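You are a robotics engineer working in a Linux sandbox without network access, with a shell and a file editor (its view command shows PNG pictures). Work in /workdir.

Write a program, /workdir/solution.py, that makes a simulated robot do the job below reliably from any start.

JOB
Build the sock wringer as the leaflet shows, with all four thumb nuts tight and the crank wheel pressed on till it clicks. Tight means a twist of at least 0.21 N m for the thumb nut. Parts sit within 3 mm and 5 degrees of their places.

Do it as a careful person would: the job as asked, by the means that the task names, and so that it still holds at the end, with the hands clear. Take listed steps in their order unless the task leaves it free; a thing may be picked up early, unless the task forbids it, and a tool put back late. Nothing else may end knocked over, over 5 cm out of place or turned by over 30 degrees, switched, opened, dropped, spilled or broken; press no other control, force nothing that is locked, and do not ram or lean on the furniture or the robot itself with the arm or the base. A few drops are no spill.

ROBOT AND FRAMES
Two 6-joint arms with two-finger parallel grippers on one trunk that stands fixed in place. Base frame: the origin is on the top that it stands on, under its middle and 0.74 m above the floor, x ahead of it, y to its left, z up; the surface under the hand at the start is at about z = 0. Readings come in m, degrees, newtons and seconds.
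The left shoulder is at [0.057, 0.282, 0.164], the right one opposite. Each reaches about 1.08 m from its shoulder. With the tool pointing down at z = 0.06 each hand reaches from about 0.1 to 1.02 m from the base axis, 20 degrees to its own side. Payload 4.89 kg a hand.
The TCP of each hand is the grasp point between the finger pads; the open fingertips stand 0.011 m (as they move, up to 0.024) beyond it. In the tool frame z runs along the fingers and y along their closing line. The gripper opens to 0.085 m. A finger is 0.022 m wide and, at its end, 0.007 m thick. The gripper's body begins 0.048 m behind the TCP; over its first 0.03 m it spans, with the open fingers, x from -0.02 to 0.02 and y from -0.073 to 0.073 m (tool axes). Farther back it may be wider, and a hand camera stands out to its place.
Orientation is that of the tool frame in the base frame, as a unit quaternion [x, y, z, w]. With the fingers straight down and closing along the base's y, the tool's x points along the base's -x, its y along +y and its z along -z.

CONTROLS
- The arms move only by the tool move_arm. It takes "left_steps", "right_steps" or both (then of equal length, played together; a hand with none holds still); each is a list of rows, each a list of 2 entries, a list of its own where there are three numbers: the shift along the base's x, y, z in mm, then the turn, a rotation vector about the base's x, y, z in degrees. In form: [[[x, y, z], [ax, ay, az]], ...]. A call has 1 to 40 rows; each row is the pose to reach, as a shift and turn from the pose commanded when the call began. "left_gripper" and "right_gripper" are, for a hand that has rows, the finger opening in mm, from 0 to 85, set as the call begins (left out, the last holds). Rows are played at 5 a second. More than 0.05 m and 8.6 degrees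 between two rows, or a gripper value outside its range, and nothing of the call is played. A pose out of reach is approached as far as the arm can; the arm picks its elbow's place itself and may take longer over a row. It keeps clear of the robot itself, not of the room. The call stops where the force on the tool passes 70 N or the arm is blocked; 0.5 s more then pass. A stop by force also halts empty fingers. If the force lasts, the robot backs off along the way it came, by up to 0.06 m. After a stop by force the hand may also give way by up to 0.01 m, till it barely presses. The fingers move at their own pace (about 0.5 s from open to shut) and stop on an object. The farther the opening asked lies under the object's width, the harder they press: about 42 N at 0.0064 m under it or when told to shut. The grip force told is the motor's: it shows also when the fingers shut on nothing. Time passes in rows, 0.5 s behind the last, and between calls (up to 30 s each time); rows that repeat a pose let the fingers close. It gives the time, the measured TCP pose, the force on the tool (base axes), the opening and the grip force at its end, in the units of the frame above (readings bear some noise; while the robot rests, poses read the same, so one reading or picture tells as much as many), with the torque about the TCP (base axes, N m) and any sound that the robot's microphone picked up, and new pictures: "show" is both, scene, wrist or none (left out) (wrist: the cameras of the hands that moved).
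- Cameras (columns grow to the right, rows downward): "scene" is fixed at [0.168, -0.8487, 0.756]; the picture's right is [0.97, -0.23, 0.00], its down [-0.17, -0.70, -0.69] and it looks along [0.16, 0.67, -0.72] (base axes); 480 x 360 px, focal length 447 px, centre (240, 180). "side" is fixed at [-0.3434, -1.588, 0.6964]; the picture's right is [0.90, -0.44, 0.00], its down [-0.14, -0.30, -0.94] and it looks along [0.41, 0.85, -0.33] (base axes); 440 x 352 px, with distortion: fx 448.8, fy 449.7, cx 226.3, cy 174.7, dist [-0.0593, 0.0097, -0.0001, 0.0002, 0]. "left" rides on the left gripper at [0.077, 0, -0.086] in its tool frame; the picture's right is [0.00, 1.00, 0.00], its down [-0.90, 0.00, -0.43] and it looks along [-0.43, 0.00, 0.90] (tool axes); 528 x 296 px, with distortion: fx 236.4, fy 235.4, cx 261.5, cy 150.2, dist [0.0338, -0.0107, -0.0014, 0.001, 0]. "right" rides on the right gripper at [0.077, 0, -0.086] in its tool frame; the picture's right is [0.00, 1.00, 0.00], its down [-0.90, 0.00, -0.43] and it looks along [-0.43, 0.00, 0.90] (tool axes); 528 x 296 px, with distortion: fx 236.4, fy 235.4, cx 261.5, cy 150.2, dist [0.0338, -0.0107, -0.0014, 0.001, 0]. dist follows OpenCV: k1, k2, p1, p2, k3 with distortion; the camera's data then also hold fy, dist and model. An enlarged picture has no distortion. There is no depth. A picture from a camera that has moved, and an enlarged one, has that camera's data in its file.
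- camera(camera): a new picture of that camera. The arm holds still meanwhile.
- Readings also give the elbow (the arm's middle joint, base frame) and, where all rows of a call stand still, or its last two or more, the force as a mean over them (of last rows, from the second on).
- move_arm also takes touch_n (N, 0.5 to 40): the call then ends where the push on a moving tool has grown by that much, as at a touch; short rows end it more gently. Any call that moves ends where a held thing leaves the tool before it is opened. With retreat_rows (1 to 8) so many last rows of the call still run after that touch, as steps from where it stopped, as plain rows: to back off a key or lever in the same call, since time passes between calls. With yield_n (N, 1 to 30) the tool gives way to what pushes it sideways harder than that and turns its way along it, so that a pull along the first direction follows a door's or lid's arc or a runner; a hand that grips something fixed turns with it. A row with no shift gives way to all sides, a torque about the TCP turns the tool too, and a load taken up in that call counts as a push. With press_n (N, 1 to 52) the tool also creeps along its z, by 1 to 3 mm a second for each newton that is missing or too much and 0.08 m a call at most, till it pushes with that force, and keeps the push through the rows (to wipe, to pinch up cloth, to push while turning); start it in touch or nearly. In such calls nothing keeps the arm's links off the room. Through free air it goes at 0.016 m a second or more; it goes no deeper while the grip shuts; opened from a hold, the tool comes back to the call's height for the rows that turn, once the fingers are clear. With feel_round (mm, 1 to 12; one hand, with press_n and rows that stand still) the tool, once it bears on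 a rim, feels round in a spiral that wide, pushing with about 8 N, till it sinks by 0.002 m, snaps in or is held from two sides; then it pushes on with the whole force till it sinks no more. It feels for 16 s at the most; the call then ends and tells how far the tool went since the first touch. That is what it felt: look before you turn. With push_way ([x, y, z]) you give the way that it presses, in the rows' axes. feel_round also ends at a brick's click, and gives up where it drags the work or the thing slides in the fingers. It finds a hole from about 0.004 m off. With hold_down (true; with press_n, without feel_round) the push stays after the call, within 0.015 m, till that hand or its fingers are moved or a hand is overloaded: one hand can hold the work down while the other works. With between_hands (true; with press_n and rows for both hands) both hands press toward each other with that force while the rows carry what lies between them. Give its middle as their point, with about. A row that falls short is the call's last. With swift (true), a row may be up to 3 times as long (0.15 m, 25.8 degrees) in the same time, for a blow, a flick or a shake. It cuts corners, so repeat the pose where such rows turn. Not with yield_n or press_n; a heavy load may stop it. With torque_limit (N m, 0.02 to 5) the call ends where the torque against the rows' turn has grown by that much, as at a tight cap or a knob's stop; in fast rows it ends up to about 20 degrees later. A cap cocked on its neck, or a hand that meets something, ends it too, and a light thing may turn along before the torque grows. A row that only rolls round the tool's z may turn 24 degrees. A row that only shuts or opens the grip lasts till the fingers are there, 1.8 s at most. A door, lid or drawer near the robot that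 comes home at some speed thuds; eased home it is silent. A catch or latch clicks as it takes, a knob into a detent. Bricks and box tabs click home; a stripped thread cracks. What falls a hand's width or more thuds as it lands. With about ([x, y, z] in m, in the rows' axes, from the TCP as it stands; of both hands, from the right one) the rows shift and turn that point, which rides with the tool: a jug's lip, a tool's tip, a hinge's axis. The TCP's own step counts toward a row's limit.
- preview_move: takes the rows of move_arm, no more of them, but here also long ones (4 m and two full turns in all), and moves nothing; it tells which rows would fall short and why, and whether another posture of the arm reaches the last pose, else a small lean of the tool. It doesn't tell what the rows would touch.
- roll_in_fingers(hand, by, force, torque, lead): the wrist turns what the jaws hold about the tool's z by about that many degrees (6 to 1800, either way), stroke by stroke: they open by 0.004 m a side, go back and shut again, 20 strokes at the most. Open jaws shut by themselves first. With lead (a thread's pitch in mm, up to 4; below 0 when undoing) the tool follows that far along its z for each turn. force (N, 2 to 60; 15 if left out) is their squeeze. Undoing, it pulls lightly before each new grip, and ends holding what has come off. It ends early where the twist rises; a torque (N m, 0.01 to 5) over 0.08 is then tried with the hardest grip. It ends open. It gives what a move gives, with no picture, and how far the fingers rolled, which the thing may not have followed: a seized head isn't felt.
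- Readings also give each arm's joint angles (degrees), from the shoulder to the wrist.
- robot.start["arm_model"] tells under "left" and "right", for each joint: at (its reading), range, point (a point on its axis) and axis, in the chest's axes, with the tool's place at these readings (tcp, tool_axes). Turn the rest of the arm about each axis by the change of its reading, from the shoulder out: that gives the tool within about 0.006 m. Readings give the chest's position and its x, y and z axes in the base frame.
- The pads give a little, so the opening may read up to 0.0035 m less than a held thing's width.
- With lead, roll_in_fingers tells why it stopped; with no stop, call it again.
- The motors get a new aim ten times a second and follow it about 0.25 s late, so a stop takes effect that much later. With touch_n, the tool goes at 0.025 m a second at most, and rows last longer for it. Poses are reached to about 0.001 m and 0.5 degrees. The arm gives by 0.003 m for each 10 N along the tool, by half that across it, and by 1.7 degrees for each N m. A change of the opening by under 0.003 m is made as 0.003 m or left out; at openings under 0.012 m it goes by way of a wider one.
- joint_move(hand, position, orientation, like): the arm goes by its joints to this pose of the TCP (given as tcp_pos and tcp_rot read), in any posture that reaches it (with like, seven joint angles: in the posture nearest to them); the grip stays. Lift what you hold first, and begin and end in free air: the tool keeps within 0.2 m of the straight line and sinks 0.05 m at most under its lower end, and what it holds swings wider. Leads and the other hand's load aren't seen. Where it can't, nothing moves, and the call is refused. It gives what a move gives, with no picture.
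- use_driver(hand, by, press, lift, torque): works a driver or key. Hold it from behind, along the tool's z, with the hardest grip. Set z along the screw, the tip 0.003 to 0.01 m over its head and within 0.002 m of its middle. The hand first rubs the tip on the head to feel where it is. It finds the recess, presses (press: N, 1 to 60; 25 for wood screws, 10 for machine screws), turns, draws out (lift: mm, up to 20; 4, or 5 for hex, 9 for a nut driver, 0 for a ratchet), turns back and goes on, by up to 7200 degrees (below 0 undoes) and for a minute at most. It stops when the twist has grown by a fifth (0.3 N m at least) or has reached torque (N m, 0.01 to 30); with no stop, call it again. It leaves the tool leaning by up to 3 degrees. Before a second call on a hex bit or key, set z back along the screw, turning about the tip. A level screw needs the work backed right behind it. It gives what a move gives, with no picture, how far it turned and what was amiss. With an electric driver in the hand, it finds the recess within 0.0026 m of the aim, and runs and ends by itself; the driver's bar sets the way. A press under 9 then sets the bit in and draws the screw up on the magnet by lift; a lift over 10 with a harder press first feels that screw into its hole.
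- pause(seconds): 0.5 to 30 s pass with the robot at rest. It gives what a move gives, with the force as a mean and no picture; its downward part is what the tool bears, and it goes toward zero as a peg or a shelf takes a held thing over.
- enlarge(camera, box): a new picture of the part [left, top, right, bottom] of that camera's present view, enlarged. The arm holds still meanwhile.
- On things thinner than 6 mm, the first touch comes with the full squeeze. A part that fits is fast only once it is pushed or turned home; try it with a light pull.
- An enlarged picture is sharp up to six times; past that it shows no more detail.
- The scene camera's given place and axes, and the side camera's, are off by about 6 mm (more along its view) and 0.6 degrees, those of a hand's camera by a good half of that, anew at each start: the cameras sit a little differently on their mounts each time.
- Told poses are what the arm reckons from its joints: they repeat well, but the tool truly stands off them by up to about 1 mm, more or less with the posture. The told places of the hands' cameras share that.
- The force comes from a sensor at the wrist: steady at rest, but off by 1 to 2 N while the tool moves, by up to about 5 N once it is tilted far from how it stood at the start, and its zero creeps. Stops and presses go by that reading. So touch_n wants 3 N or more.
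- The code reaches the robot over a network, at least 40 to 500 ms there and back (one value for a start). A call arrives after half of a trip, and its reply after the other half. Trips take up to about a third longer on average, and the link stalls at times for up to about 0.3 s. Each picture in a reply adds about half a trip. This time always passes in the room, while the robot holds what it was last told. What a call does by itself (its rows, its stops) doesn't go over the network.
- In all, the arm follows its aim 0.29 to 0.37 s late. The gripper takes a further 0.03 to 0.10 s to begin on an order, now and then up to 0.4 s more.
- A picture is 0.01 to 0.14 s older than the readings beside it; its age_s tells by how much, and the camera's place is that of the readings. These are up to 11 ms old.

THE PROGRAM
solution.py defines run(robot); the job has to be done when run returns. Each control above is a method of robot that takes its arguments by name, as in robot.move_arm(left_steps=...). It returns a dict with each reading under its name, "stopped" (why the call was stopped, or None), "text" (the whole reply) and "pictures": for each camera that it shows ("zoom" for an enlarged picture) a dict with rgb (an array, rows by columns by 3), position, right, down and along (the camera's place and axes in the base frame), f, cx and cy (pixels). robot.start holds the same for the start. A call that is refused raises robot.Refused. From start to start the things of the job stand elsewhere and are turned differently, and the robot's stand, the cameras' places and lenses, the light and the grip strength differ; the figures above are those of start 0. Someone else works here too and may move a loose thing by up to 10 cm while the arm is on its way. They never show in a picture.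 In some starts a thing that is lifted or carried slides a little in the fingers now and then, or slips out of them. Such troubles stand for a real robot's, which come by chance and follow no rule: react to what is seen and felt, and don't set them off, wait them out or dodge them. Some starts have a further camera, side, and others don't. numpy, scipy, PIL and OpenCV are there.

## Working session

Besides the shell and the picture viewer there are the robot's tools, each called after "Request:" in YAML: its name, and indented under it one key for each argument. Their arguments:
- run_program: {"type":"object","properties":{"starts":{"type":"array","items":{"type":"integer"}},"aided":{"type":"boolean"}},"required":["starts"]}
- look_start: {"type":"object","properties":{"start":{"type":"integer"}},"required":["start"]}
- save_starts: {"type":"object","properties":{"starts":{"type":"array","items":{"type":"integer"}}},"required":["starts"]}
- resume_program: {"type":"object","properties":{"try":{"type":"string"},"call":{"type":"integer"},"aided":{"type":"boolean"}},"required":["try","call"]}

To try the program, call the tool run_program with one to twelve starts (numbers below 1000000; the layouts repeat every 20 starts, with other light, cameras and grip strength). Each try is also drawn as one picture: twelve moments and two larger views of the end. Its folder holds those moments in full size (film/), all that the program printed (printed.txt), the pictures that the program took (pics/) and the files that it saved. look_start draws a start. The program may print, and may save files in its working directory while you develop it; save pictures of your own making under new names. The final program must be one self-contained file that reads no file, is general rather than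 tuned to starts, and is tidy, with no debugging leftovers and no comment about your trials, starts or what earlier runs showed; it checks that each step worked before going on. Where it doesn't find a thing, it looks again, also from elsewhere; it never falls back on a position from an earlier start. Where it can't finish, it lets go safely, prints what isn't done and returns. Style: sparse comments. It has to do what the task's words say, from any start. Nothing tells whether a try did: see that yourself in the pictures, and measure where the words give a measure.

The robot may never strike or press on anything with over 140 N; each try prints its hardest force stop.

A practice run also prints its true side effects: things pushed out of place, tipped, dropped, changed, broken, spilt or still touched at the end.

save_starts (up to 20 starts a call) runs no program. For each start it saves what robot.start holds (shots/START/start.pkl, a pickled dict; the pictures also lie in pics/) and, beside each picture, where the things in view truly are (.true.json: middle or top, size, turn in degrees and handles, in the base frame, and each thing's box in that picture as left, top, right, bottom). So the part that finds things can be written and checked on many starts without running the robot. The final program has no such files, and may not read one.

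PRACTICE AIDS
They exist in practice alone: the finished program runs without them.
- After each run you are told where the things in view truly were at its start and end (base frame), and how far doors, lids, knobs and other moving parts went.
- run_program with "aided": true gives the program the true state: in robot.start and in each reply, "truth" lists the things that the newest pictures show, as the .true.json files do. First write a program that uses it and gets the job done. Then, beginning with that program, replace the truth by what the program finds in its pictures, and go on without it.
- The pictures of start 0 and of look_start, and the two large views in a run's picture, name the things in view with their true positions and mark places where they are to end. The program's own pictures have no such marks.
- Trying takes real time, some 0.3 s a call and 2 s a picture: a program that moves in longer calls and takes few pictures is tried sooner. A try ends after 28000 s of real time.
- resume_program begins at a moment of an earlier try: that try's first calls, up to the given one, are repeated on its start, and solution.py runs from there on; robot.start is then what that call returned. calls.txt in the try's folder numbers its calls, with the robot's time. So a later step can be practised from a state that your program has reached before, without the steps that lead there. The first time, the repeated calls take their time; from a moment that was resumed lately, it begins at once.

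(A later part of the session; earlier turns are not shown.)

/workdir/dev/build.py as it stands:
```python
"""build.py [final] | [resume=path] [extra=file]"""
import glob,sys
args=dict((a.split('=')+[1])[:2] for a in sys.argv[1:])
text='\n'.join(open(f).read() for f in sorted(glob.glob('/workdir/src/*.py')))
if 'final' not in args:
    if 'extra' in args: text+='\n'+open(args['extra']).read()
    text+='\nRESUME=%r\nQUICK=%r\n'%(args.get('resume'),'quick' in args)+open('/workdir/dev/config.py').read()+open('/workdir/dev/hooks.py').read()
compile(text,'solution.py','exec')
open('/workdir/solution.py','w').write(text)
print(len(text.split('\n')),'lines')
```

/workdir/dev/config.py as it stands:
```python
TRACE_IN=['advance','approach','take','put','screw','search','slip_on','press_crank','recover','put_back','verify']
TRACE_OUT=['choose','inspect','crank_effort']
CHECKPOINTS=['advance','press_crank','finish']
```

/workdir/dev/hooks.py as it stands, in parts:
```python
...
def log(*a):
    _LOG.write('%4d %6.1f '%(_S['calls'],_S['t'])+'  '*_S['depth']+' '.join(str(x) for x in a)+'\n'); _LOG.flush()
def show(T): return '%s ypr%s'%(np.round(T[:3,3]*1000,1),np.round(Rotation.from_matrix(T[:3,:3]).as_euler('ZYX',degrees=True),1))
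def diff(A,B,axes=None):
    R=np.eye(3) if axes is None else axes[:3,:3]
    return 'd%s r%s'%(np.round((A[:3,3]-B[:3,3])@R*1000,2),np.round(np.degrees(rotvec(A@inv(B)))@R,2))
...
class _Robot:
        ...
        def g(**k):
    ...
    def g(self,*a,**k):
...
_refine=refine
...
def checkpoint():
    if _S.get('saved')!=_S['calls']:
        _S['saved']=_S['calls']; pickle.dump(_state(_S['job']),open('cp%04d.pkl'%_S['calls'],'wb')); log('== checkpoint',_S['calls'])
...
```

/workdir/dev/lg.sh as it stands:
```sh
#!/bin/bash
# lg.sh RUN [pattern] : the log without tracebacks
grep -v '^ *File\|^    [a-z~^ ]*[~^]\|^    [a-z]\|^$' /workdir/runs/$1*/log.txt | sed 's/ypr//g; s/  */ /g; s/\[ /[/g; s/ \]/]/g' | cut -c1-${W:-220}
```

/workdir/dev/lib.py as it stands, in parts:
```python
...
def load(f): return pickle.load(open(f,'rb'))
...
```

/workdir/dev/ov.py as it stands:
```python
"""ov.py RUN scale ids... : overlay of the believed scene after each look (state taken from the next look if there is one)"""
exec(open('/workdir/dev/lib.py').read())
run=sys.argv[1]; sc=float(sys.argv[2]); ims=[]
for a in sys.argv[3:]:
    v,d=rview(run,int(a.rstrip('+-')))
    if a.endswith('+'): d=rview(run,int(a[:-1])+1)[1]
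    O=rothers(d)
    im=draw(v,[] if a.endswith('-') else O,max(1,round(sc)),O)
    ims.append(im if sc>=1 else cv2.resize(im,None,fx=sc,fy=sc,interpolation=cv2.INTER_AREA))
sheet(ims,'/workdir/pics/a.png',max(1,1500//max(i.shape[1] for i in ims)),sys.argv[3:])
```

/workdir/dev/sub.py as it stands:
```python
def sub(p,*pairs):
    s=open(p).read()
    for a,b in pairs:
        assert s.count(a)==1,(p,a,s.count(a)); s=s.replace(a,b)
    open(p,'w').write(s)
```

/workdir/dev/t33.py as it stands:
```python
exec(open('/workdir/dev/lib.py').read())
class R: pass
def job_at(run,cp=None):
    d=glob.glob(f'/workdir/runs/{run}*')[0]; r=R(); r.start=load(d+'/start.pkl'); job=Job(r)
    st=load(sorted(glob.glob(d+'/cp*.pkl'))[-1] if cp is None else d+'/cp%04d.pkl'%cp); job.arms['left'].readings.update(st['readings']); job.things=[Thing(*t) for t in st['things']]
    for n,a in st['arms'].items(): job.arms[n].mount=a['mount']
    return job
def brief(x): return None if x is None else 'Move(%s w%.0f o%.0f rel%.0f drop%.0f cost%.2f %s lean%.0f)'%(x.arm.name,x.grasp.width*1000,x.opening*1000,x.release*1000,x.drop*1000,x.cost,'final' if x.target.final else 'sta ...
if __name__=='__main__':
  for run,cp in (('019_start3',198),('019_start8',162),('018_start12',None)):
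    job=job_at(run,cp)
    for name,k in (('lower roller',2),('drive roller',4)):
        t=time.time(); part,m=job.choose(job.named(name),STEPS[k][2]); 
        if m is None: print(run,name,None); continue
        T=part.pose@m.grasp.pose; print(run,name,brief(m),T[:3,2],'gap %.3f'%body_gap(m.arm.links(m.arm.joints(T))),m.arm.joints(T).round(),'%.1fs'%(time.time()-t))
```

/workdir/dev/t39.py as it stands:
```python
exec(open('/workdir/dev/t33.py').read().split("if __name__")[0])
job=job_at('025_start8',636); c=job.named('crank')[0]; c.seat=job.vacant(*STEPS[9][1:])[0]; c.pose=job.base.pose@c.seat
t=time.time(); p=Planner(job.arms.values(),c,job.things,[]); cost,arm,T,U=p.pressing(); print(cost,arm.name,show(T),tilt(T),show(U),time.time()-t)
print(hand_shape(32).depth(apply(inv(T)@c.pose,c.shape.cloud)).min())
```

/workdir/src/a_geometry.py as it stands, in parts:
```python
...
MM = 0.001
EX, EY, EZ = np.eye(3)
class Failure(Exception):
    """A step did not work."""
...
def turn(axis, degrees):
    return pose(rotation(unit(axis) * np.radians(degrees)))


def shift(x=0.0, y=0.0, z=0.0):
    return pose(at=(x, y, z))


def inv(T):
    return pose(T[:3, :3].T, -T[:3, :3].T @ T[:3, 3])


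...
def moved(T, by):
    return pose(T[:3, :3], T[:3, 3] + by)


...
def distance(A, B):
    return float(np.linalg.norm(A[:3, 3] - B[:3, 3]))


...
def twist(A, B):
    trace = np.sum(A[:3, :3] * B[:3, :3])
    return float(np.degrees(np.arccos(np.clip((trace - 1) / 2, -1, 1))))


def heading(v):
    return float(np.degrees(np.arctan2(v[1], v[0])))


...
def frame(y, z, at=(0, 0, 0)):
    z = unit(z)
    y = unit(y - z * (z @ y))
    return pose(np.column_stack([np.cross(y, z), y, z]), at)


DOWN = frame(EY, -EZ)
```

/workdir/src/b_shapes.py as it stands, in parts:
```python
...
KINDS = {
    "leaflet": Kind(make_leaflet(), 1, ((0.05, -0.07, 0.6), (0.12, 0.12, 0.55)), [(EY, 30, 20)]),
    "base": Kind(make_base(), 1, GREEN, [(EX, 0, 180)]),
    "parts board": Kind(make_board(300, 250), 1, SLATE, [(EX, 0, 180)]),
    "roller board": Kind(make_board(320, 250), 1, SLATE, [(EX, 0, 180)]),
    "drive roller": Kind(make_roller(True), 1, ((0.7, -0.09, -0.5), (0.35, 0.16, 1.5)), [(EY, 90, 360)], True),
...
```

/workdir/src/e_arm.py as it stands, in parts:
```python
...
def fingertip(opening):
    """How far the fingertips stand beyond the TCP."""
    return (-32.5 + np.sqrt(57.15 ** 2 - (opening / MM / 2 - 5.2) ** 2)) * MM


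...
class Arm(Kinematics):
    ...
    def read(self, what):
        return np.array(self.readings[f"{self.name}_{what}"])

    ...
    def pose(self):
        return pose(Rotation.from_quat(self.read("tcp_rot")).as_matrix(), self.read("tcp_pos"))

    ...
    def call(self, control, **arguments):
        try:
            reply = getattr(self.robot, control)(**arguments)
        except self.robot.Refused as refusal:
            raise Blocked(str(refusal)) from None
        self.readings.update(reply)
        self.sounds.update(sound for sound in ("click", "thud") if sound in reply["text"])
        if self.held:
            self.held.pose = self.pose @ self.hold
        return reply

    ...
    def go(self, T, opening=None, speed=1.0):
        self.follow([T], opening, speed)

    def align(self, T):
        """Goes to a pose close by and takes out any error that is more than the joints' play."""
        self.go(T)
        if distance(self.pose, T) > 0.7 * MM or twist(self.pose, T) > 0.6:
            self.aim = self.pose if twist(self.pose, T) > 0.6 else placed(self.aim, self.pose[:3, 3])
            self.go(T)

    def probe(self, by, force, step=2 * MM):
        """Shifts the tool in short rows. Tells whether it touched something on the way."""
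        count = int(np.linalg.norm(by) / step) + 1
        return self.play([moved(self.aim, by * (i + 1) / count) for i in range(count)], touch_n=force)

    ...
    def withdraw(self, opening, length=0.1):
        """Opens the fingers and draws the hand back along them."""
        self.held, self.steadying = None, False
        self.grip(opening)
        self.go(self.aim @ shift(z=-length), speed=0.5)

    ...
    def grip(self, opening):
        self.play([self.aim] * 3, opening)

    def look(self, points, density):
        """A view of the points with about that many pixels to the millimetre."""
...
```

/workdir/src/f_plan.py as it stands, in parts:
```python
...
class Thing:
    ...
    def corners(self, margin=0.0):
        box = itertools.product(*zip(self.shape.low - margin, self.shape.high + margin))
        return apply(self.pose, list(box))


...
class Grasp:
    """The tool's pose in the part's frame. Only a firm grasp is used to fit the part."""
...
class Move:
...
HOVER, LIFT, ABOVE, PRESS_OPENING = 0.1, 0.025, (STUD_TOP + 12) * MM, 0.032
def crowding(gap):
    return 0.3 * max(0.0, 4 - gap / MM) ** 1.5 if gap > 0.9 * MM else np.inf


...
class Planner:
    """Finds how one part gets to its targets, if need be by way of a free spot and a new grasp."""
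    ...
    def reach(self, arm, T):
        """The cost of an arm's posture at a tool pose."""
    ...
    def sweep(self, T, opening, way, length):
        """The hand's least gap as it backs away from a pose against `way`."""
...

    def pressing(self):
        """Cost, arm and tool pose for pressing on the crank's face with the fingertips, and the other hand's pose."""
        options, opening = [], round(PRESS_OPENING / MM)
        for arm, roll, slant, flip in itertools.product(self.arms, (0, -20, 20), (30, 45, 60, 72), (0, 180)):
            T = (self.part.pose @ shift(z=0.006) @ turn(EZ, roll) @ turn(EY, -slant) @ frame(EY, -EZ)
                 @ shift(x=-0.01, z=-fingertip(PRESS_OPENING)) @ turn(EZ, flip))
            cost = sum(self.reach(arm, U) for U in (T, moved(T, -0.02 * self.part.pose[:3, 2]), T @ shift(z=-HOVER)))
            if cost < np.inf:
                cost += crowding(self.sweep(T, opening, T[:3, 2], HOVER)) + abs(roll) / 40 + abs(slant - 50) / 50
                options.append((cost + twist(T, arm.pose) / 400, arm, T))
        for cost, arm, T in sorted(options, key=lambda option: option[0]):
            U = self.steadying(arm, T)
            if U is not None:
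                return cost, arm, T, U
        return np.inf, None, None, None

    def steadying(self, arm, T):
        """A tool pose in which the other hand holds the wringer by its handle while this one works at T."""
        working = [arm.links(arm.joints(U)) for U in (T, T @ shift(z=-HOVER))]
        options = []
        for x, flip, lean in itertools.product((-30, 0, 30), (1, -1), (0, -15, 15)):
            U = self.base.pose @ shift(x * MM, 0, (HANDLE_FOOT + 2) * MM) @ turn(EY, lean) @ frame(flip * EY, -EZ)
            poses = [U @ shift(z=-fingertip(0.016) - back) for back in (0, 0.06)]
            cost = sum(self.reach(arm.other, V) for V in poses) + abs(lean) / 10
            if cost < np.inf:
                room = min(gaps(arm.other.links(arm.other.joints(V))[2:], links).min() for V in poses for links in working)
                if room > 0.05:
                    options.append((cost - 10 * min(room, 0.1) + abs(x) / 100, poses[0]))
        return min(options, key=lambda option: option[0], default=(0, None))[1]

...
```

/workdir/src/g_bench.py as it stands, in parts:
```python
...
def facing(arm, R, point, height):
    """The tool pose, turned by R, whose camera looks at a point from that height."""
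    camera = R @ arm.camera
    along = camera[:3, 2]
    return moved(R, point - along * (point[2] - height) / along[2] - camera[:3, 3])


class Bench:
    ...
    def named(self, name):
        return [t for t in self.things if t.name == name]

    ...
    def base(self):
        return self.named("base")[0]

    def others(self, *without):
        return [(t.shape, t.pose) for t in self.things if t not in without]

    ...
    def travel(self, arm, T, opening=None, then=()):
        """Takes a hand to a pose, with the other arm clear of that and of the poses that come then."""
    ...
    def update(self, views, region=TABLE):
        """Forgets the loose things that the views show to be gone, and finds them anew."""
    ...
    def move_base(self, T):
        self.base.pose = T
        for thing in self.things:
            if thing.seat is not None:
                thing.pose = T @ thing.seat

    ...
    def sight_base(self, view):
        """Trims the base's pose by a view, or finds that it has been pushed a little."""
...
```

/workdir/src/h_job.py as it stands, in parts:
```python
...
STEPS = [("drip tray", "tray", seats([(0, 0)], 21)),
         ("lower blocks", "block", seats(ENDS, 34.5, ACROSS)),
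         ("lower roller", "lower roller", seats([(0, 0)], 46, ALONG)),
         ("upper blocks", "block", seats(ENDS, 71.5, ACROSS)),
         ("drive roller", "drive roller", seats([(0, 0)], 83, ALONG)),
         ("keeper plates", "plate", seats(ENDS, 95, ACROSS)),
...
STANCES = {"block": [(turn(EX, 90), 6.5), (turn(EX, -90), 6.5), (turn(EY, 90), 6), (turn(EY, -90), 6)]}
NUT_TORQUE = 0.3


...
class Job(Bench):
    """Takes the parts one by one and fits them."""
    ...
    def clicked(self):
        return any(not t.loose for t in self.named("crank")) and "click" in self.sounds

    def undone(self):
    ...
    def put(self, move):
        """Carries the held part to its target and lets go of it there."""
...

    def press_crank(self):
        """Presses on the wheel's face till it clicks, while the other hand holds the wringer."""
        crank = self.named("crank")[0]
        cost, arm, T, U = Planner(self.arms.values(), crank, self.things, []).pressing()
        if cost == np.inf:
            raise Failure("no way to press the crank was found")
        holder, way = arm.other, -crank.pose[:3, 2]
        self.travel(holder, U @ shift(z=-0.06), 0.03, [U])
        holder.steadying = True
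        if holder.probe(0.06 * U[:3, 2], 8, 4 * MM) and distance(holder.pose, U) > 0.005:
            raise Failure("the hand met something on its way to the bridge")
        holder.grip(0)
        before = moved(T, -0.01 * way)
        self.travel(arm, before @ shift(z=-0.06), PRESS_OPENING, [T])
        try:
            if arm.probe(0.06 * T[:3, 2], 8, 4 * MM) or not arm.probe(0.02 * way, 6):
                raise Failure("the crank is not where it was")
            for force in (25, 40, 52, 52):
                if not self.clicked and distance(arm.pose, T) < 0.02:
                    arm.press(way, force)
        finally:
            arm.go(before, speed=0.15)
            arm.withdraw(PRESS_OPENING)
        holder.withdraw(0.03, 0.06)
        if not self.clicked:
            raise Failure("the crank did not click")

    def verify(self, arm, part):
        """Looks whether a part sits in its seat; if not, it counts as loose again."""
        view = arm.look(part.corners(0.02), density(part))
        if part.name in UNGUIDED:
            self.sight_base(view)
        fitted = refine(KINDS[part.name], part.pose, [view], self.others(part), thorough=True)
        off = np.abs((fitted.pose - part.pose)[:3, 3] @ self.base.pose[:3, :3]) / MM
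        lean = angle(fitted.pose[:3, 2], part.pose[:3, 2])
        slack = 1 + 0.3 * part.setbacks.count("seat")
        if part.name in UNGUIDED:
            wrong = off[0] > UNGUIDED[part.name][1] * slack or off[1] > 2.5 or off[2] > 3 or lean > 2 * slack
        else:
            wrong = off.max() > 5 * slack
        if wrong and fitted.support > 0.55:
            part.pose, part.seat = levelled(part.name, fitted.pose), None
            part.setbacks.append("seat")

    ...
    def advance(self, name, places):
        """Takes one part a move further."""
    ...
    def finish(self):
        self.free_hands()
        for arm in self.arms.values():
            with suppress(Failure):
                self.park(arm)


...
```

View /workdir/runs/027_start8/film.png

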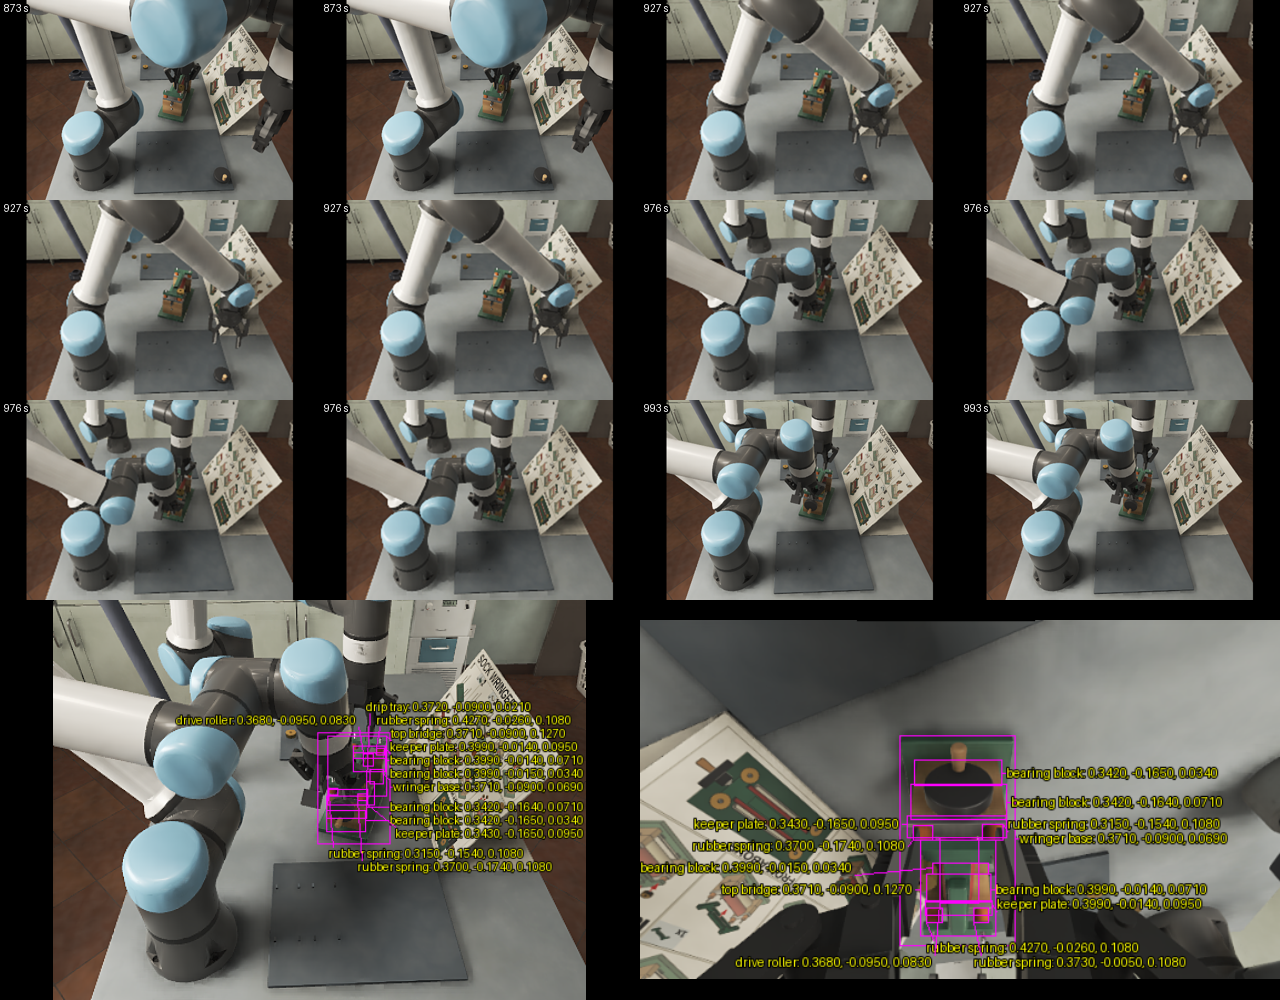

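```bash
cd /workdir && cat > /tmp/e.py <<'E'
import sys; sys.path.insert(0,'dev')
from sub import sub
s=open('src/h_job.py').read()
a=s.index('    def press_crank(self):'); b=s.index('    def verify(self, arm, part):')
s=s[:a]+'''    def steady(self, arm, T):
        """Takes hold of the wringer by the bridge's handle."""
        self.travel(arm, T @ shift(z=-0.06), 0.03, [T])
        arm.steadying = True
        if arm.probe(0.06 * T[:3, 2], 8, 4 * MM) and distance(arm.pose, T) > 0.005:
            raise Failure("the hand met something on its way to the bridge")
        arm.grip(0)

    def press_crank(self):
        """Presses on the wheel's face till it clicks, while the other hand holds the wringer."""
        crank = self.named("crank")[0]
        _, arm, press, grasp, hold = Planner(self.arms.values(), crank, self.things, []).pressing()
        if arm is None:
            raise Failure("no way to press the crank was found")
        way = -crank.pose[:3, 2]
        before = moved(press, -0.01 * way)
        self.steady(arm.other, hold)
        self.travel(arm, before @ shift(z=-0.06), PRESS_OPENING, [press])
        try:
            if arm.probe(0.06 * press[:3, 2], 8, 4 * MM):
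                raise Failure("the hand met something on its way to the crank")
            if not arm.probe(0.022 * way, 6):
                self.things.remove(crank)
                raise Failure("the crank is off its shaft")
            for force in (30, 45, 52, 52, 52):
                if not self.clicked and distance(arm.pose, press) < 0.018:
                    arm.press(way, force)
            slid = (arm.pose - press)[:3, 3] * (1, 1, 0)
            self.move_base(moved(self.base.pose, slid - PLAY * way))
        finally:
            arm.go(before, speed=0.15)
            if not self.clicked:
                arm.withdraw(PRESS_OPENING)
        if not self.clicked:
            raise Failure("the crank did not click")
        self.centre_roller(arm, moved(grasp, slid), way)
        arm.other.withdraw(0.03, 0.06)

    def centre_roller(self, arm, grasp, way):
        """The press has pushed the drive roller to the end of its play: draws it back by the wheel."""
        arm.grip(0.068)
        if not arm.probe((grasp - arm.aim)[:3, 3], 6, 3 * MM):
            arm.grip(0.05)
            arm.probe(-PLAY * way, 6, 0.6 * MM)
        arm.withdraw(0.068)

'''+s[b:]
open('src/h_job.py','w').write(s)
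sub('src/h_job.py',('''        return any(not t.loose for t in self.named("crank")) and "click" in self.sounds
''','''        return any(not t.loose for t in self.named("crank")) and any("click" in s or "snap" in s for s in self.sounds)
'''),('NUT_TORQUE = 0.3\n','NUT_TORQUE, PLAY = 0.3, 2.5 * MM\n'),
('wrong = off.max() > 5 * slack','wrong = off.max() > (12 if part.name == "crank" else 5) * slack'))
sub('src/e_arm.py',('''        self.sounds.update(sound for sound in ("click", "thud") if sound in reply["text"])
''','''        self.sounds.add(str(reply.get("heard")))
'''))
s=open('src/f_plan.py').read()
a=s.index('    def pressing(self):'); b=s.index('    def steadying(self')
s=s[:a]+'''    def pressing(self):
        """Cost and arm for the crank, its tool poses for pressing on the face and for holding the rim, and the other hand's."""
        options, way = [], -self.part.pose[:3, 2]
        for arm, roll, slant, flip in itertools.product(self.arms, (0, -20, 20), (30, 45, 60, 72), (0, 180)):
            centre = self.part.pose @ turn(EZ, roll) @ turn(EY, -slant) @ frame(EY, -EZ)
            press = moved(centre @ shift(x=-0.01, z=-fingertip(PRESS_OPENING)) @ turn(EZ, flip), -0.006 * way)
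            grasp = centre @ shift(z=0.006 - fingertip(0.054)) @ turn(EZ, flip)
            cost = sum(self.reach(arm, T) for T in (press, moved(grasp, 0.01 * way), press @ shift(z=-HOVER)))
            if cost < np.inf:
                cost += crowding(self.sweep(grasp, 68, grasp[:3, 2], HOVER)) + abs(roll) / 40 + abs(slant - 50) / 50
                options.append((cost + twist(press, arm.pose) / 400, arm, press, grasp))
        for cost, arm, press, grasp in sorted(options, key=lambda option: option[0]):
            hold = self.steadying(arm, grasp)
            if hold is not None and cost < np.inf:
                return cost, arm, press, grasp, hold
        return np.inf, None, None, None, None

'''+s[b:]
open('src/f_plan.py','w').write(s)
E
python3 /tmp/e.py; sed -i 's/cost,arm,T,U=p.pressing()/cost,arm,T,G,U=p.pressing()/' dev/t39.py; python3 dev/t39.py; python3 dev/t38.py
cat >> dev/hooks.py <<'E'
_fin=Job.finish
def _f(self):
    _fin(self)
    if not FINAL_LOOK or not self.named('base'): return
    with suppress(Failure):
        for t in self.named('crank'):
            if t.seat is not None:
                arm=self.arms['right']; out=t.pose[:3,2]
                for yaw in (90,-90):
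                    R=turn(EZ,heading(out)+yaw)@DOWN
                    T=facing(arm,R,t.pose[:3,3]-0.02*out,0.3)
                    with suppress(Blocked):
                        self.travel(arm,T,0.085); v=arm.look(self.base.corners(0.03),3.5); self.sight_base(v)
                        for u in self.things:
                            if u.name in('crank','drive roller','lower roller','nut','tray') and u.seat is not None:
                                f=_refine(KINDS[u.name],u.pose,[v],self.others(u),thorough=True); log('END',u.name,'%.2f'%f.support,diff(f.pose,u.pose,self.base.pose))
                        break
        _fin(self)
Job.finish=_f
E
echo "FINAL_LOOK=True" >> dev/config.py; cat src/a_geometry.py | sed -n 1,118p
```

```text
1.1455980030757769 right [ 320.01 -224.28  102.36] ypr[-111.03   18.   -180.  ] 18.000000000000007 [379.5  -69.5  152.57] ypr[ 68.97   0.   180.  ] 0.2059786319732666
-0.0006867603127495292
340 -142 -83 [np.float64(2.16), np.float64(2.2)] 1.0s
365 -110 -2 [np.float64(inf), np.float64(3.28)] 0.6s
392 -142 55 [np.float64(1.99), np.float64(3.62)] 0.7s
377 -151 118 [np.float64(2.19), np.float64(1.89)] 0.9s
340 15 89 [np.float64(2.51), np.float64(2.62)] 1.0s
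404 -148 81 [np.float64(2.19), np.float64(2.46)] 1.0s
370 -100 30 [np.float64(2.44), np.float64(4.48)] 0.6s
370 -100 150 [np.float64(2.69), np.float64(2.4)] 0.7s
"""Builds the sock wringer: finds each part by fitting its model to the hand cameras'
pictures, plans a clear grasp, sets the part in its place and checks that it sits."""
import collections
import functools
import itertools
from contextlib import suppress
from dataclasses import dataclass, field

import cv2
import numpy as np
from scipy import ndimage
from scipy.spatial import cKDTree
from scipy.spatial.transform import Rotation

cv2.setNumThreads(1)

MM = 0.001
EX, EY, EZ = np.eye(3)


class Failure(Exception):
    """A step did not work."""


# ---------------------------------------------------------------- poses

def unit(v):
    v = np.asarray(v, float)
    return v / np.maximum(np.linalg.norm(v, axis=-1, keepdims=True), 1e-12)


def pose(rot=None, at=(0, 0, 0)):
    T = np.eye(4)
    if rot is not None:
        T[:3, :3] = rot
    T[:3, 3] = at
    return T


def rotation(vector):
    return cv2.Rodrigues(np.asarray(vector, float))[0]


def rotvec(R):
    return Rotation.from_matrix(R[:3, :3]).as_rotvec()


def turn(axis, degrees):
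    return pose(rotation(unit(axis) * np.radians(degrees)))


def shift(x=0.0, y=0.0, z=0.0):
    return pose(at=(x, y, z))


def inv(T):
    return pose(T[:3, :3].T, -T[:3, :3].T @ T[:3, 3])


def apply(T, points):
    return np.asarray(points) @ T[:3, :3].T + T[:3, 3]


def moved(T, by):
    return pose(T[:3, :3], T[:3, 3] + by)


def placed(T, at):
    return pose(T[:3, :3], at)


def nudged(T, step):
    """T shifted by step[:3] and turned about its own origin by step[3:]."""
    return pose(rotation(step[3:]) @ T[:3, :3], T[:3, 3] + step[:3])


def blend(A, B, t):
    return nudged(A, t * np.r_[B[:3, 3] - A[:3, 3], rotvec(B @ inv(A))])


def distance(A, B):
    return float(np.linalg.norm(A[:3, 3] - B[:3, 3]))


def angle(a, b):
    return float(np.degrees(np.arccos(np.clip(unit(a) @ unit(b), -1, 1))))


def tilt(T):
    """How far a tool pose is from pointing straight down."""
    return float(np.degrees(np.arccos(np.clip(-T[2, 2], -1, 1))))


def twist(A, B):
    trace = np.sum(A[:3, :3] * B[:3, :3])
    return float(np.degrees(np.arccos(np.clip((trace - 1) / 2, -1, 1))))


def heading(v):
    return float(np.degrees(np.arctan2(v[1], v[0])))


def aligning(a, b):
    """The least turn that takes direction a to direction b."""
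    axis = np.cross(a, b)
    if np.linalg.norm(axis) < 1e-9:
        axis = np.cross(a, EX if abs(unit(a)[0]) < 0.9 else EY)
    return turn(axis, angle(a, b))


def frame(y, z, at=(0, 0, 0)):
    z = unit(z)
    y = unit(y - z * (z @ y))
    return pose(np.column_stack([np.cross(y, z), y, z]), at)


DOWN = frame(EY, -EZ)
```

```bash
cd /workdir && cat > /tmp/a.py <<'E'
exec(open('/workdir/dev/t33.py').read().split("if __name__")[0])
job=job_at('027_start8',697); st=load('runs/027_start8/cp0697.pkl')
for n,a in job.arms.items(): print(n,show(a.pose),show(st['arms'][n]['aim']),(a.pose-st['arms'][n]['aim'])[:3,3]*1000)
E
python3 /tmp/a.py
```

```text
right [ 308.9 -250.7  196.3] ypr[-110.96   20.2   179.91] [ 304.63 -262.78  197.28] ypr[-111.01   18.   -180.  ] [ 4.2693 12.0752 -0.9792]
left [368.5 -97.  212.1] ypr[  69.06   -0.38 -179.85] [368.   -97.82 212.38] ypr[ 68.99   0.   180.  ] [ 0.4999  0.817  -0.2809]
```

```bash
cd /workdir && cat > /tmp/e.py <<'E'
import sys,re; sys.path.insert(0,'dev')
from sub import sub
s=open('src/h_job.py').read()
a=s.index('        way = -crank.pose[:3, 2]\n        before'); b=s.index('    def centre_roller(self')
s=s[:a]+'''        way = -crank.pose[:3, 2]
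        self.steady(arm.other, hold)
        self.travel(arm, moved(press, -0.01 * way) @ shift(z=-0.06), PRESS_OPENING, [press])
        arm.engaged = True
        if arm.probe(0.06 * press[:3, 2], 8, 4 * MM):
            raise Failure("the hand met something on its way to the crank")
        if not arm.probe(0.022 * way, 6):
            self.things.remove(crank)
            raise Failure("the crank is off its shaft")
        for force in (30, 45, 52, 52, 52):
            if not self.clicked and distance(arm.pose, press) < 0.018:
                arm.press(way, force)
        slid = (arm.pose - press)[:3, 3] * (1, 1, 0)
        self.move_base(moved(self.base.pose, slid - PLAY * way))
        arm.go(moved(arm.aim, -0.024 * way), speed=0.15)
        arm.align(moved(press, slid - 0.01 * way))
        if not self.clicked:
            raise Failure("the crank did not click")
        self.centre_roller(arm, moved(grasp, slid), way)
        arm.other.withdraw(0.03, 0.06)

'''+s[b:]
open('src/h_job.py','w').write(s)
for f in ('src/h_job.py','src/e_arm.py','src/g_bench.py','dev/hooks.py'):
    s=open(f).read(); s=re.sub(r'(arm|self|other|a)\.steadying(?!\()',r'\1.engaged',s); open(f,'w').write(s)
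sub('src/h_job.py',('''                if arm.engaged:
                    arm.withdraw(0.03, 0.06)''','''                if arm.engaged:
                    arm.withdraw(max(arm.opening, 0.03), 0.06)'''))
E
python3 /tmp/e.py; grep -n "steadying\|engaged" src/*.py; cat > dev/x8.py <<'E'
def run(robot):
    job=Job(robot); arm=next(a for a in job.arms.values() if a.held); part=arm.held
    goals=job.goals('nut',STEPS[8][2]); tg=min(goals,key=lambda g:distance(g.pose,part.pose)+twist(g.pose,part.pose)/1e4)
    move=Move(arm,Grasp(inv(arm.hold),0.0276,0,True),0.04,LIFT,tg,0,0.04,0); arm.taken=(arm.pose,move)
    job.put(move); checkpoint()
    job.advance(*STEPS[9][1:])
    job.press_crank()
    job.finish()
E
python3 dev/build.py quick resume=/workdir/runs/021_start8/cp0614.pkl extra=dev/x8.py
```

```text
src/e_arm.py:157:        self.other, self.held, self.hold, self.taken, self.engaged = None, None, None, None, False
src/e_arm.py:247:        self.held, self.engaged = None, False
src/f_plan.py:255:            hold = self.steadying(arm, grasp)
src/f_plan.py:260:    def steadying(self, arm, T):
src/g_bench.py:54:        for park in [None] if other.held or other.engaged else [None, *PARKS]:
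src/h_job.py:262:        arm.engaged = True
src/h_job.py:276:        arm.engaged = True
src/h_job.py:338:                if arm.engaged:
2240 lines
```

Request:
resume_program:
  try: "021_start8"
  call: 614

```text
start 8: the program ran to its end; ended at 1022 s after 99 calls; force stops 0; side effects: none; picture: runs/028_start8/film.png
truly, at the start (base frame, m): wringer base middle [0.368, -0.097, 0.069], turned 69.0 degrees; bearing block middle [0.453, 0.321, 0.027], turned -97.0 degrees; rubber spring middle [0.301, 0.317, 0.016], turned 118.0 degrees; bearing block middle [0.417, 0.227, 0.027], turned 83.0 degrees; rubber spring middle [0.493, 0.254, 0.016], turned 164.0 degrees; bearing block middle [0.445, 0.178, 0.027], turned -90.0 degrees; rubber spring middle [0.483, 0.071, 0.008], turned 144.0 degrees; bearing block middle [0.422, 0.081, 0.027], turned 139.0 degrees; rubber spring middle [0.279, 0.118, 0.016], turned -90.0 degrees; keeper plate middle [0.322, 0.235, 0.013], turned -104.0 degrees; keeper plate middle [0.345, 0.145, 0.013], turned 0.0 degrees; lower roller middle [0.222, -0.375, 0.026], turned 180.0 degrees; drive roller middle [0.29, -0.383, 0.026], turned 180.0 degrees; top bridge middle [0.378, -0.375, 0.019], turned -90.0 degrees; drip tray middle [0.477, -0.335, 0.013], turned -90.0 degrees; thumb nut middle [0.241, 0.287, 0.016], turned 66.0 degrees
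truly, at the end (base frame, m): wringer base middle [0.369, -0.093, 0.069], turned 69.0 degrees; bearing block middle [0.398, -0.019, 0.034], turned -111.0 degrees; rubber spring middle [0.425, -0.03, 0.108], turned 79.0 degrees; bearing block middle [0.341, -0.168, 0.034], turned 69.0 degrees; rubber spring middle [0.371, -0.009, 0.108], turned 78.0 degrees; bearing block middle [0.341, -0.168, 0.071], turned -111.0 degrees; rubber spring middle [0.313, -0.158, 0.108], turned -176.0 degrees; bearing block middle [0.398, -0.018, 0.071], turned 69.0 degrees; rubber spring middle [0.368, -0.178, 0.108], turned -155.0 degrees; keeper plate middle [0.398, -0.018, 0.095], turned -111.0 degrees; keeper plate middle [0.341, -0.168, 0.095], turned -111.0 degrees; lower roller middle [0.369, -0.094, 0.046], turned -21.0 degrees; drive roller middle [0.367, -0.101, 0.083], turned 159.0 degrees; top bridge middle [0.37, -0.094, 0.127], turned -111.0 degrees; drip tray middle [0.37, -0.093, 0.023], turned -111.0 degrees; thumb nut middle [0.241, 0.287, 0.016], turned 66.0 degrees
calls 713 sim 1022 real 536 cpu 24
```

```bash
cd /workdir && W=250 dev/lg.sh 028 | sed -n '/slip_on Move/,$p' | grep -v "other p"; ls runs/028_start8/v; python3 dev/ov.py 028 0.6 8 9
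```

```text
 665 949.0 slip_on Move(right w54 o66 rel66 drop0 cost3.97 final lean33 at [327.7 -203.3 82.7] [-111. 90. 0.])
 666 954.5 > move_arm right 23 {'touch_n': 6} p [329.2 -206.8 94.4] F [-1.5, 0.1, -0.9] M [-0.11, -0.15, -0.05] o 0.0541 24.5 | row 23 (right): TOUCH
 666 954.5 slip_on -> True 0.0s
 668 958.1 verify right crank[327.7 -203.3 82.7] [-111. 90. 0.]
 675 959.2 refine verify crank [8] Fit(0.87/0.88 n107 [327.7 -204.1 79.8] [65.6 80.3 176.2]) d[0.06 -0.81 -2.87] r[8.84 -4.05 0.42]
 675 959.2 == checkpoint 675
 675 959.2 press_crank
 678 969.9 > move_arm left 16 {'touch_n': 8} p [378.8 -70. 151.8] F [0.4, 0.1, 0.4] M [-0.01, 0.07, 0.01] o 0.0303 0.0 | 
 679 971.3 > move_arm left 3 {'left_gripper': 0.0} p [378.7 -69.9 152.1] F [0.3, 0.2, 1.6] M [-0.01, 0.1, 0.01] o 0.016 41.0 | 
 681 977.0 > move_arm right 16 {'touch_n': 8} p [316.4 -234.1 102.3] F [-0.8, 1.2, -0.4] M [-0.18, -0.12, -0.04] o 0.0323 0.0 | 
 682 978.9 > move_arm right 12 {'touch_n': 6} p [318.9 -227. 102.3] F [-0.7, 1.0, -0.7] M [-0.14, -0.11, -0.05] o 0.0323 0.2 | row 7 (right): TOUCH
 683 980.2 > move_arm right 3 {'press_n': 30, 'push_way': [0.3584727736558661, 0.9335401815387864, -0.0]} p [321. -221.2 102.8] F [-11.3, -22.7, 5.2] M [-0.48, 0.08, 0.08] o 0.0323 0.9 | 
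 684 981.4 > move_arm right 3 {'press_n': 45, 'push_way': [0.3584727736558661, 0.9335401815387864, -0.0]} p [322.6 -217.6 103.2] F [-13.8, -32.7, 6.3] M [-0.64, 0.08, 0.02] o 0.0326 2.2 | 
 684 981.4 text: heard: snap
 689 990.4 > move_arm right 10 {'touch_n': 6} p [329.3 -199.7 97.1] F [-1.0, 1.2, -0.6] M [-0.17, -0.15, -0.07] o 0.0683 0.0 | 
 690 992.1 > move_arm right 3 {'right_gripper': 50.0} p [329.3 -199.9 97.2] F [-0.9, 0.5, -0.4] M [-0.09, -0.16, -0.08] o 0.0541 17.7 | 
 691 993.7 > move_arm right 5 {'touch_n': 6} p [328.5 -202. 97.] F [-0.9, 3.0, -0.5] M [-0.12, -0.17, -0.07] o 0.0541 17.6 | 
 695 1001.1 == checkpoint 695
 712 1016.0 fit sight_base stack [9] sup 0.49 n555 d[-0.68 -0.28 -0.09] r[0. -0.01 0.02]
 712 1016.0 fit sight_base stack [9] sup 0.56 n556 d[-1.95 -0.45 0.] r[0. 0. 0.38]
 712 1016.0 END drive roller 0.92 d[0.5 0.59 -0.15] r[0.02 0.24 0.42]
 712 1016.0 END lower roller 0.90 d[0.69 1.16 -1.37] r[10.03 1.19 -0.05]
 712 1016.0 END tray 0.96 d[-0.3 -0.25 -0.15] r[6.33 0.63 0.17]
 712 1016.0 END crank 0.80 d[-0.2 -1.19 -1.37] r[1.68 -0.13 0.56]
 712 1016.0 END nut 0.73 d[-0.13 2.43 2.98] r[0.79 -0.02 0.01]
 712 1016.0 == checkpoint 712
 713 1022.0 == checkpoint 713
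001.pkl
002.pkl
003.pkl
004.pkl
005.pkl
006.pkl
007.pkl
008.pkl
009.pkl
```

View /workdir/pics/a.png

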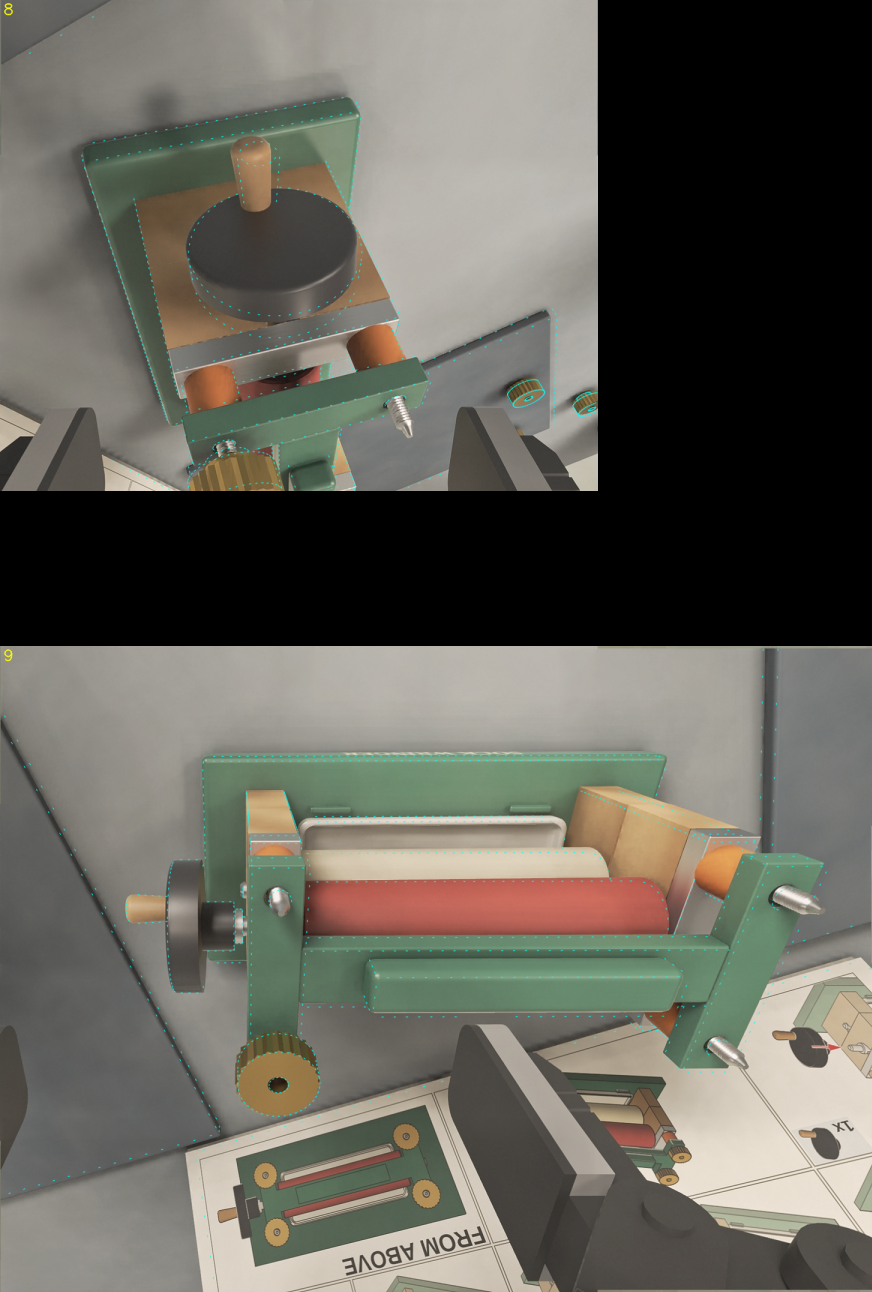

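```bash
cd /workdir && python3 dev/build.py quick
```

```text
2231 lines
```

Request:
run_program:
  starts: [22,31,35,38]

```text
start 22: the program ran to its end; ended at 2701 s after 1317 calls; force stops 1, the hardest at 70 N; side effects: none; picture: runs/029_start22/film.png
truly, at the start (base frame, m): wringer base middle [0.396, -0.067, 0.069], turned 90.0 degrees; bearing block middle [0.39, 0.393, 0.025], turned 160.0 degrees; rubber spring middle [0.318, 0.378, 0.016], turned -180.0 degrees; bearing block middle [0.464, 0.407, 0.009], turned -79.0 degrees; rubber spring middle [0.432, 0.263, 0.016], turned -10.0 degrees; bearing block middle [0.445, 0.228, 0.027], turned -90.0 degrees; rubber spring middle [0.353, 0.261, 0.016], turned 102.0 degrees; bearing block middle [0.421, 0.147, 0.027], turned -42.0 degrees; rubber spring middle [0.306, 0.245, 0.016], turned 141.0 degrees; keeper plate middle [0.311, 0.333, 0.013], turned -72.0 degrees; keeper plate middle [0.345, 0.195, 0.013], turned 0.0 degrees; lower roller middle [0.222, -0.325, 0.026], turned 180.0 degrees; drive roller middle [0.29, -0.333, 0.026], turned 180.0 degrees; top bridge middle [0.378, -0.325, 0.019], turned -90.0 degrees; drip tray middle [0.509, -0.316, 0.013], turned -10.0 degrees; thumb nut middle [0.228, 0.356, 0.016], turned 26.0 degrees
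truly, at the end (base frame, m): wringer base middle [0.387, -0.07, 0.069], turned 95.0 degrees; bearing block middle [0.383, 0.396, 0.024], turned 159.0 degrees; rubber spring middle [0.318, 0.378, 0.016], turned -180.0 degrees; bearing block middle [0.464, 0.407, 0.009], turned -79.0 degrees; rubber spring middle [0.432, 0.263, 0.016], turned -10.0 degrees; bearing block middle [0.445, 0.221, 0.017], turned 168.0 degrees; rubber spring middle [0.353, 0.261, 0.016], turned 102.0 degrees; bearing block middle [0.379, 0.01, 0.035], turned -85.0 degrees; rubber spring middle [0.306, 0.245, 0.016], turned 141.0 degrees; keeper plate middle [0.311, 0.333, 0.013], turned -72.0 degrees; keeper plate middle [0.345, 0.195, 0.013], turned 0.0 degrees; lower roller middle [0.222, -0.325, 0.026], turned 180.0 degrees; drive roller middle [0.29, -0.333, 0.026], turned 180.0 degrees; top bridge middle [0.378, -0.325, 0.019], turned -90.0 degrees; drip tray middle [0.387, -0.071, 0.021], turned 94.0 degrees; thumb nut middle [0.228, 0.356, 0.016], turned 26.0 degrees
Stopped: the lower blocks could not be fitted. Not done: lower blocks, lower roller, upper blocks, drive roller, keeper plates, springs, top bridge, thumb nuts, crank wheel, crank's click.
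calls 1317 sim 2701 real 6169 cpu 133

start 31: the program ran to its end; ended at 1089 s after 572 calls; force stops 0; side effects: none; picture: runs/029_start31/film.png
truly, at the start (base frame, m): wringer base middle [0.39, -0.14, 0.069], turned 55.0 degrees; bearing block middle [0.463, 0.001, 0.009], turned 101.0 degrees; rubber spring middle [0.431, 0.238, 0.016], turned -91.0 degrees; bearing block middle [0.445, 0.182, 0.027], turned -90.0 degrees; rubber spring middle [0.379, 0.156, 0.016], turned -2.0 degrees; bearing block middle [0.455, 0.147, 0.027], turned 90.0 degrees; rubber spring middle [0.488, 0.077, 0.016], turned -143.0 degrees; bearing block middle [0.378, 0.315, 0.009], turned -18.0 degrees; rubber spring middle [0.378, 0.01, 0.008], turned 4.0 degrees; keeper plate middle [0.471, 0.279, 0.013], turned 165.0 degrees; keeper plate middle [0.345, 0.095, 0.013], turned 0.0 degrees; lower roller middle [0.222, -0.425, 0.026], turned 180.0 degrees; drive roller middle [0.29, -0.433, 0.026], turned 180.0 degrees; top bridge middle [0.378, -0.425, 0.019], turned -90.0 degrees; drip tray middle [0.477, -0.385, 0.013], turned -90.0 degrees; thumb nut middle [0.161, 0.275, 0.008], turned -18.0 degrees
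truly, at the end (base frame, m): wringer base middle [0.39, -0.14, 0.069], turned 55.0 degrees; bearing block middle [0.463, 0.001, 0.009], turned 101.0 degrees; rubber spring middle [0.431, 0.238, 0.016], turned -91.0 degrees; bearing block middle [0.344, -0.206, 0.035], turned -125.0 degrees; rubber spring middle [0.379, 0.156, 0.016], turned -2.0 degrees; bearing block middle [0.435, -0.074, 0.035], turned 55.0 degrees; rubber spring middle [0.488, 0.077, 0.016], turned -143.0 degrees; bearing block middle [0.221, -0.039, 0.009], turned -89.0 degrees; rubber spring middle [0.378, 0.01, 0.008], turned 4.0 degrees; keeper plate middle [0.471, 0.279, 0.013], turned 165.0 degrees; keeper plate middle [0.345, 0.095, 0.013], turned 0.0 degrees; lower roller middle [0.39, -0.14, 0.046], turned 145.0 degrees; drive roller middle [0.29, -0.433, 0.026], turned 180.0 degrees; top bridge middle [0.378, -0.425, 0.019], turned -90.0 degrees; drip tray middle [0.39, -0.14, 0.021], turned -125.0 degrees; thumb nut middle [0.161, 0.275, 0.008], turned -18.0 degrees
Stopped: the upper blocks could not be fitted. Not done: upper blocks, drive roller, keeper plates, springs, top bridge, thumb nuts, crank wheel, crank's click.
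calls 572 sim 1089 real 1485 cpu 107

start 35: the program ran to its end; ended at 1096 s after 781 calls; force stops 0; side effects: none; picture: runs/029_start35/film.png
truly, at the start (base frame, m): wringer base middle [0.365, -0.114, 0.069], turned -4.0 degrees; bearing block middle [0.45, 0.268, 0.027], turned -178.0 degrees; rubber spring middle [0.388, 0.296, 0.008], turned 175.0 degrees; bearing block middle [0.268, 0.291, 0.025], turned -177.0 degrees; rubber spring middle [0.202, 0.289, 0.008], turned -75.0 degrees; bearing block middle [0.49, 0.164, 0.027], turned 135.0 degrees; rubber spring middle [0.306, 0.126, 0.016], turned -61.0 degrees; bearing block middle [0.474, 0.042, 0.027], turned 150.0 degrees; rubber spring middle [0.313, 0.229, 0.016], turned 97.0 degrees; keeper plate middle [0.405, 0.135, 0.013], turned -156.0 degrees; keeper plate middle [0.345, 0.095, 0.013], turned 0.0 degrees; lower roller middle [0.222, -0.425, 0.026], turned -180.0 degrees; drive roller middle [0.29, -0.433, 0.026], turned -180.0 degrees; top bridge middle [0.378, -0.425, 0.019], turned -90.0 degrees; drip tray middle [0.477, -0.385, 0.013], turned -90.0 degrees; thumb nut middle [0.223, 0.185, 0.016], turned -90.0 degrees
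truly, at the end (base frame, m): wringer base middle [0.365, -0.114, 0.069], turned -4.0 degrees; bearing block middle [0.285, -0.109, 0.034], turned 176.0 degrees; rubber spring middle [0.388, 0.296, 0.008], turned 175.0 degrees; bearing block middle [0.444, -0.119, 0.071], turned 176.0 degrees; rubber spring middle [0.202, 0.289, 0.008], turned -75.0 degrees; bearing block middle [0.284, -0.109, 0.071], turned -4.0 degrees; rubber spring middle [0.283, -0.138, 0.108], turned -59.0 degrees; bearing block middle [0.445, -0.119, 0.034], turned 176.0 degrees; rubber spring middle [0.313, 0.229, 0.016], turned 97.0 degrees; keeper plate middle [0.445, -0.119, 0.095], turned 176.0 degrees; keeper plate middle [0.285, -0.109, 0.095], turned -4.0 degrees; lower roller middle [0.365, -0.114, 0.046], turned 87.0 degrees; drive roller middle [0.357, -0.113, 0.083], turned -94.0 degrees; top bridge middle [0.378, -0.425, 0.019], turned -90.0 degrees; drip tray middle [0.364, -0.113, 0.021], turned -4.0 degrees; thumb nut middle [0.064, 0.25, 0.008], turned 124.0 degrees
Stopped: the springs could not be fitted. Not done: springs, top bridge, thumb nuts, crank wheel, crank's click.
calls 781 sim 1096 real 1747 cpu 255

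start 38: the program ran to its end; ended at 958 s after 820 calls; force stops 0; side effects: none; picture: runs/029_start38/film.png
truly, at the start (base frame, m): wringer base middle [0.344, -0.135, 0.069], turned -86.0 degrees; bearing block middle [0.445, 0.236, 0.027], turned -90.0 degrees; rubber spring middle [0.291, 0.291, 0.011], turned 101.0 degrees; bearing block middle [0.462, 0.182, 0.027], turned -107.0 degrees; rubber spring middle [0.369, 0.294, 0.008], turned -178.0 degrees; bearing block middle [0.445, 0.128, 0.027], turned -90.0 degrees; rubber spring middle [0.31, 0.213, 0.016], turned -151.0 degrees; bearing block middle [0.429, 0.054, 0.027], turned -55.0 degrees; rubber spring middle [0.304, 0.175, 0.016], turned 131.0 degrees; keeper plate middle [0.345, 0.215, 0.013], turned 0.0 degrees; keeper plate middle [0.345, 0.095, 0.013], turned 0.0 degrees; lower roller middle [0.222, -0.425, 0.026], turned 180.0 degrees; drive roller middle [0.29, -0.433, 0.026], turned 180.0 degrees; top bridge middle [0.378, -0.425, 0.019], turned -90.0 degrees; drip tray middle [0.477, -0.385, 0.013], turned -90.0 degrees; thumb nut middle [0.223, 0.245, 0.016], turned -90.0 degrees
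truly, at the end (base frame, m): wringer base middle [0.344, -0.135, 0.069], turned -86.0 degrees; bearing block middle [0.339, -0.055, 0.034], turned -86.0 degrees; rubber spring middle [0.368, -0.053, 0.108], turned -18.0 degrees; bearing block middle [0.349, -0.215, 0.034], turned -87.0 degrees; rubber spring middle [0.369, 0.294, 0.008], turned -178.0 degrees; bearing block middle [0.338, -0.055, 0.071], turned -87.0 degrees; rubber spring middle [0.379, -0.212, 0.108], turned 168.0 degrees; bearing block middle [0.349, -0.214, 0.071], turned -87.0 degrees; rubber spring middle [0.31, -0.057, 0.108], turned 119.0 degrees; keeper plate middle [0.349, -0.215, 0.095], turned -86.0 degrees; keeper plate middle [0.339, -0.055, 0.095], turned -86.0 degrees; lower roller middle [0.344, -0.135, 0.046], turned 3.0 degrees; drive roller middle [0.343, -0.126, 0.083], turned -176.0 degrees; top bridge middle [0.378, -0.425, 0.019], turned -90.0 degrees; drip tray middle [0.345, -0.135, 0.021], turned -86.0 degrees; thumb nut middle [0.223, 0.245, 0.016], turned -90.0 degrees
Stopped: the springs could not be fitted. Not done: springs, top bridge, thumb nuts, crank wheel, crank's click.
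calls 820 sim 958 real 1590 cpu 195
```

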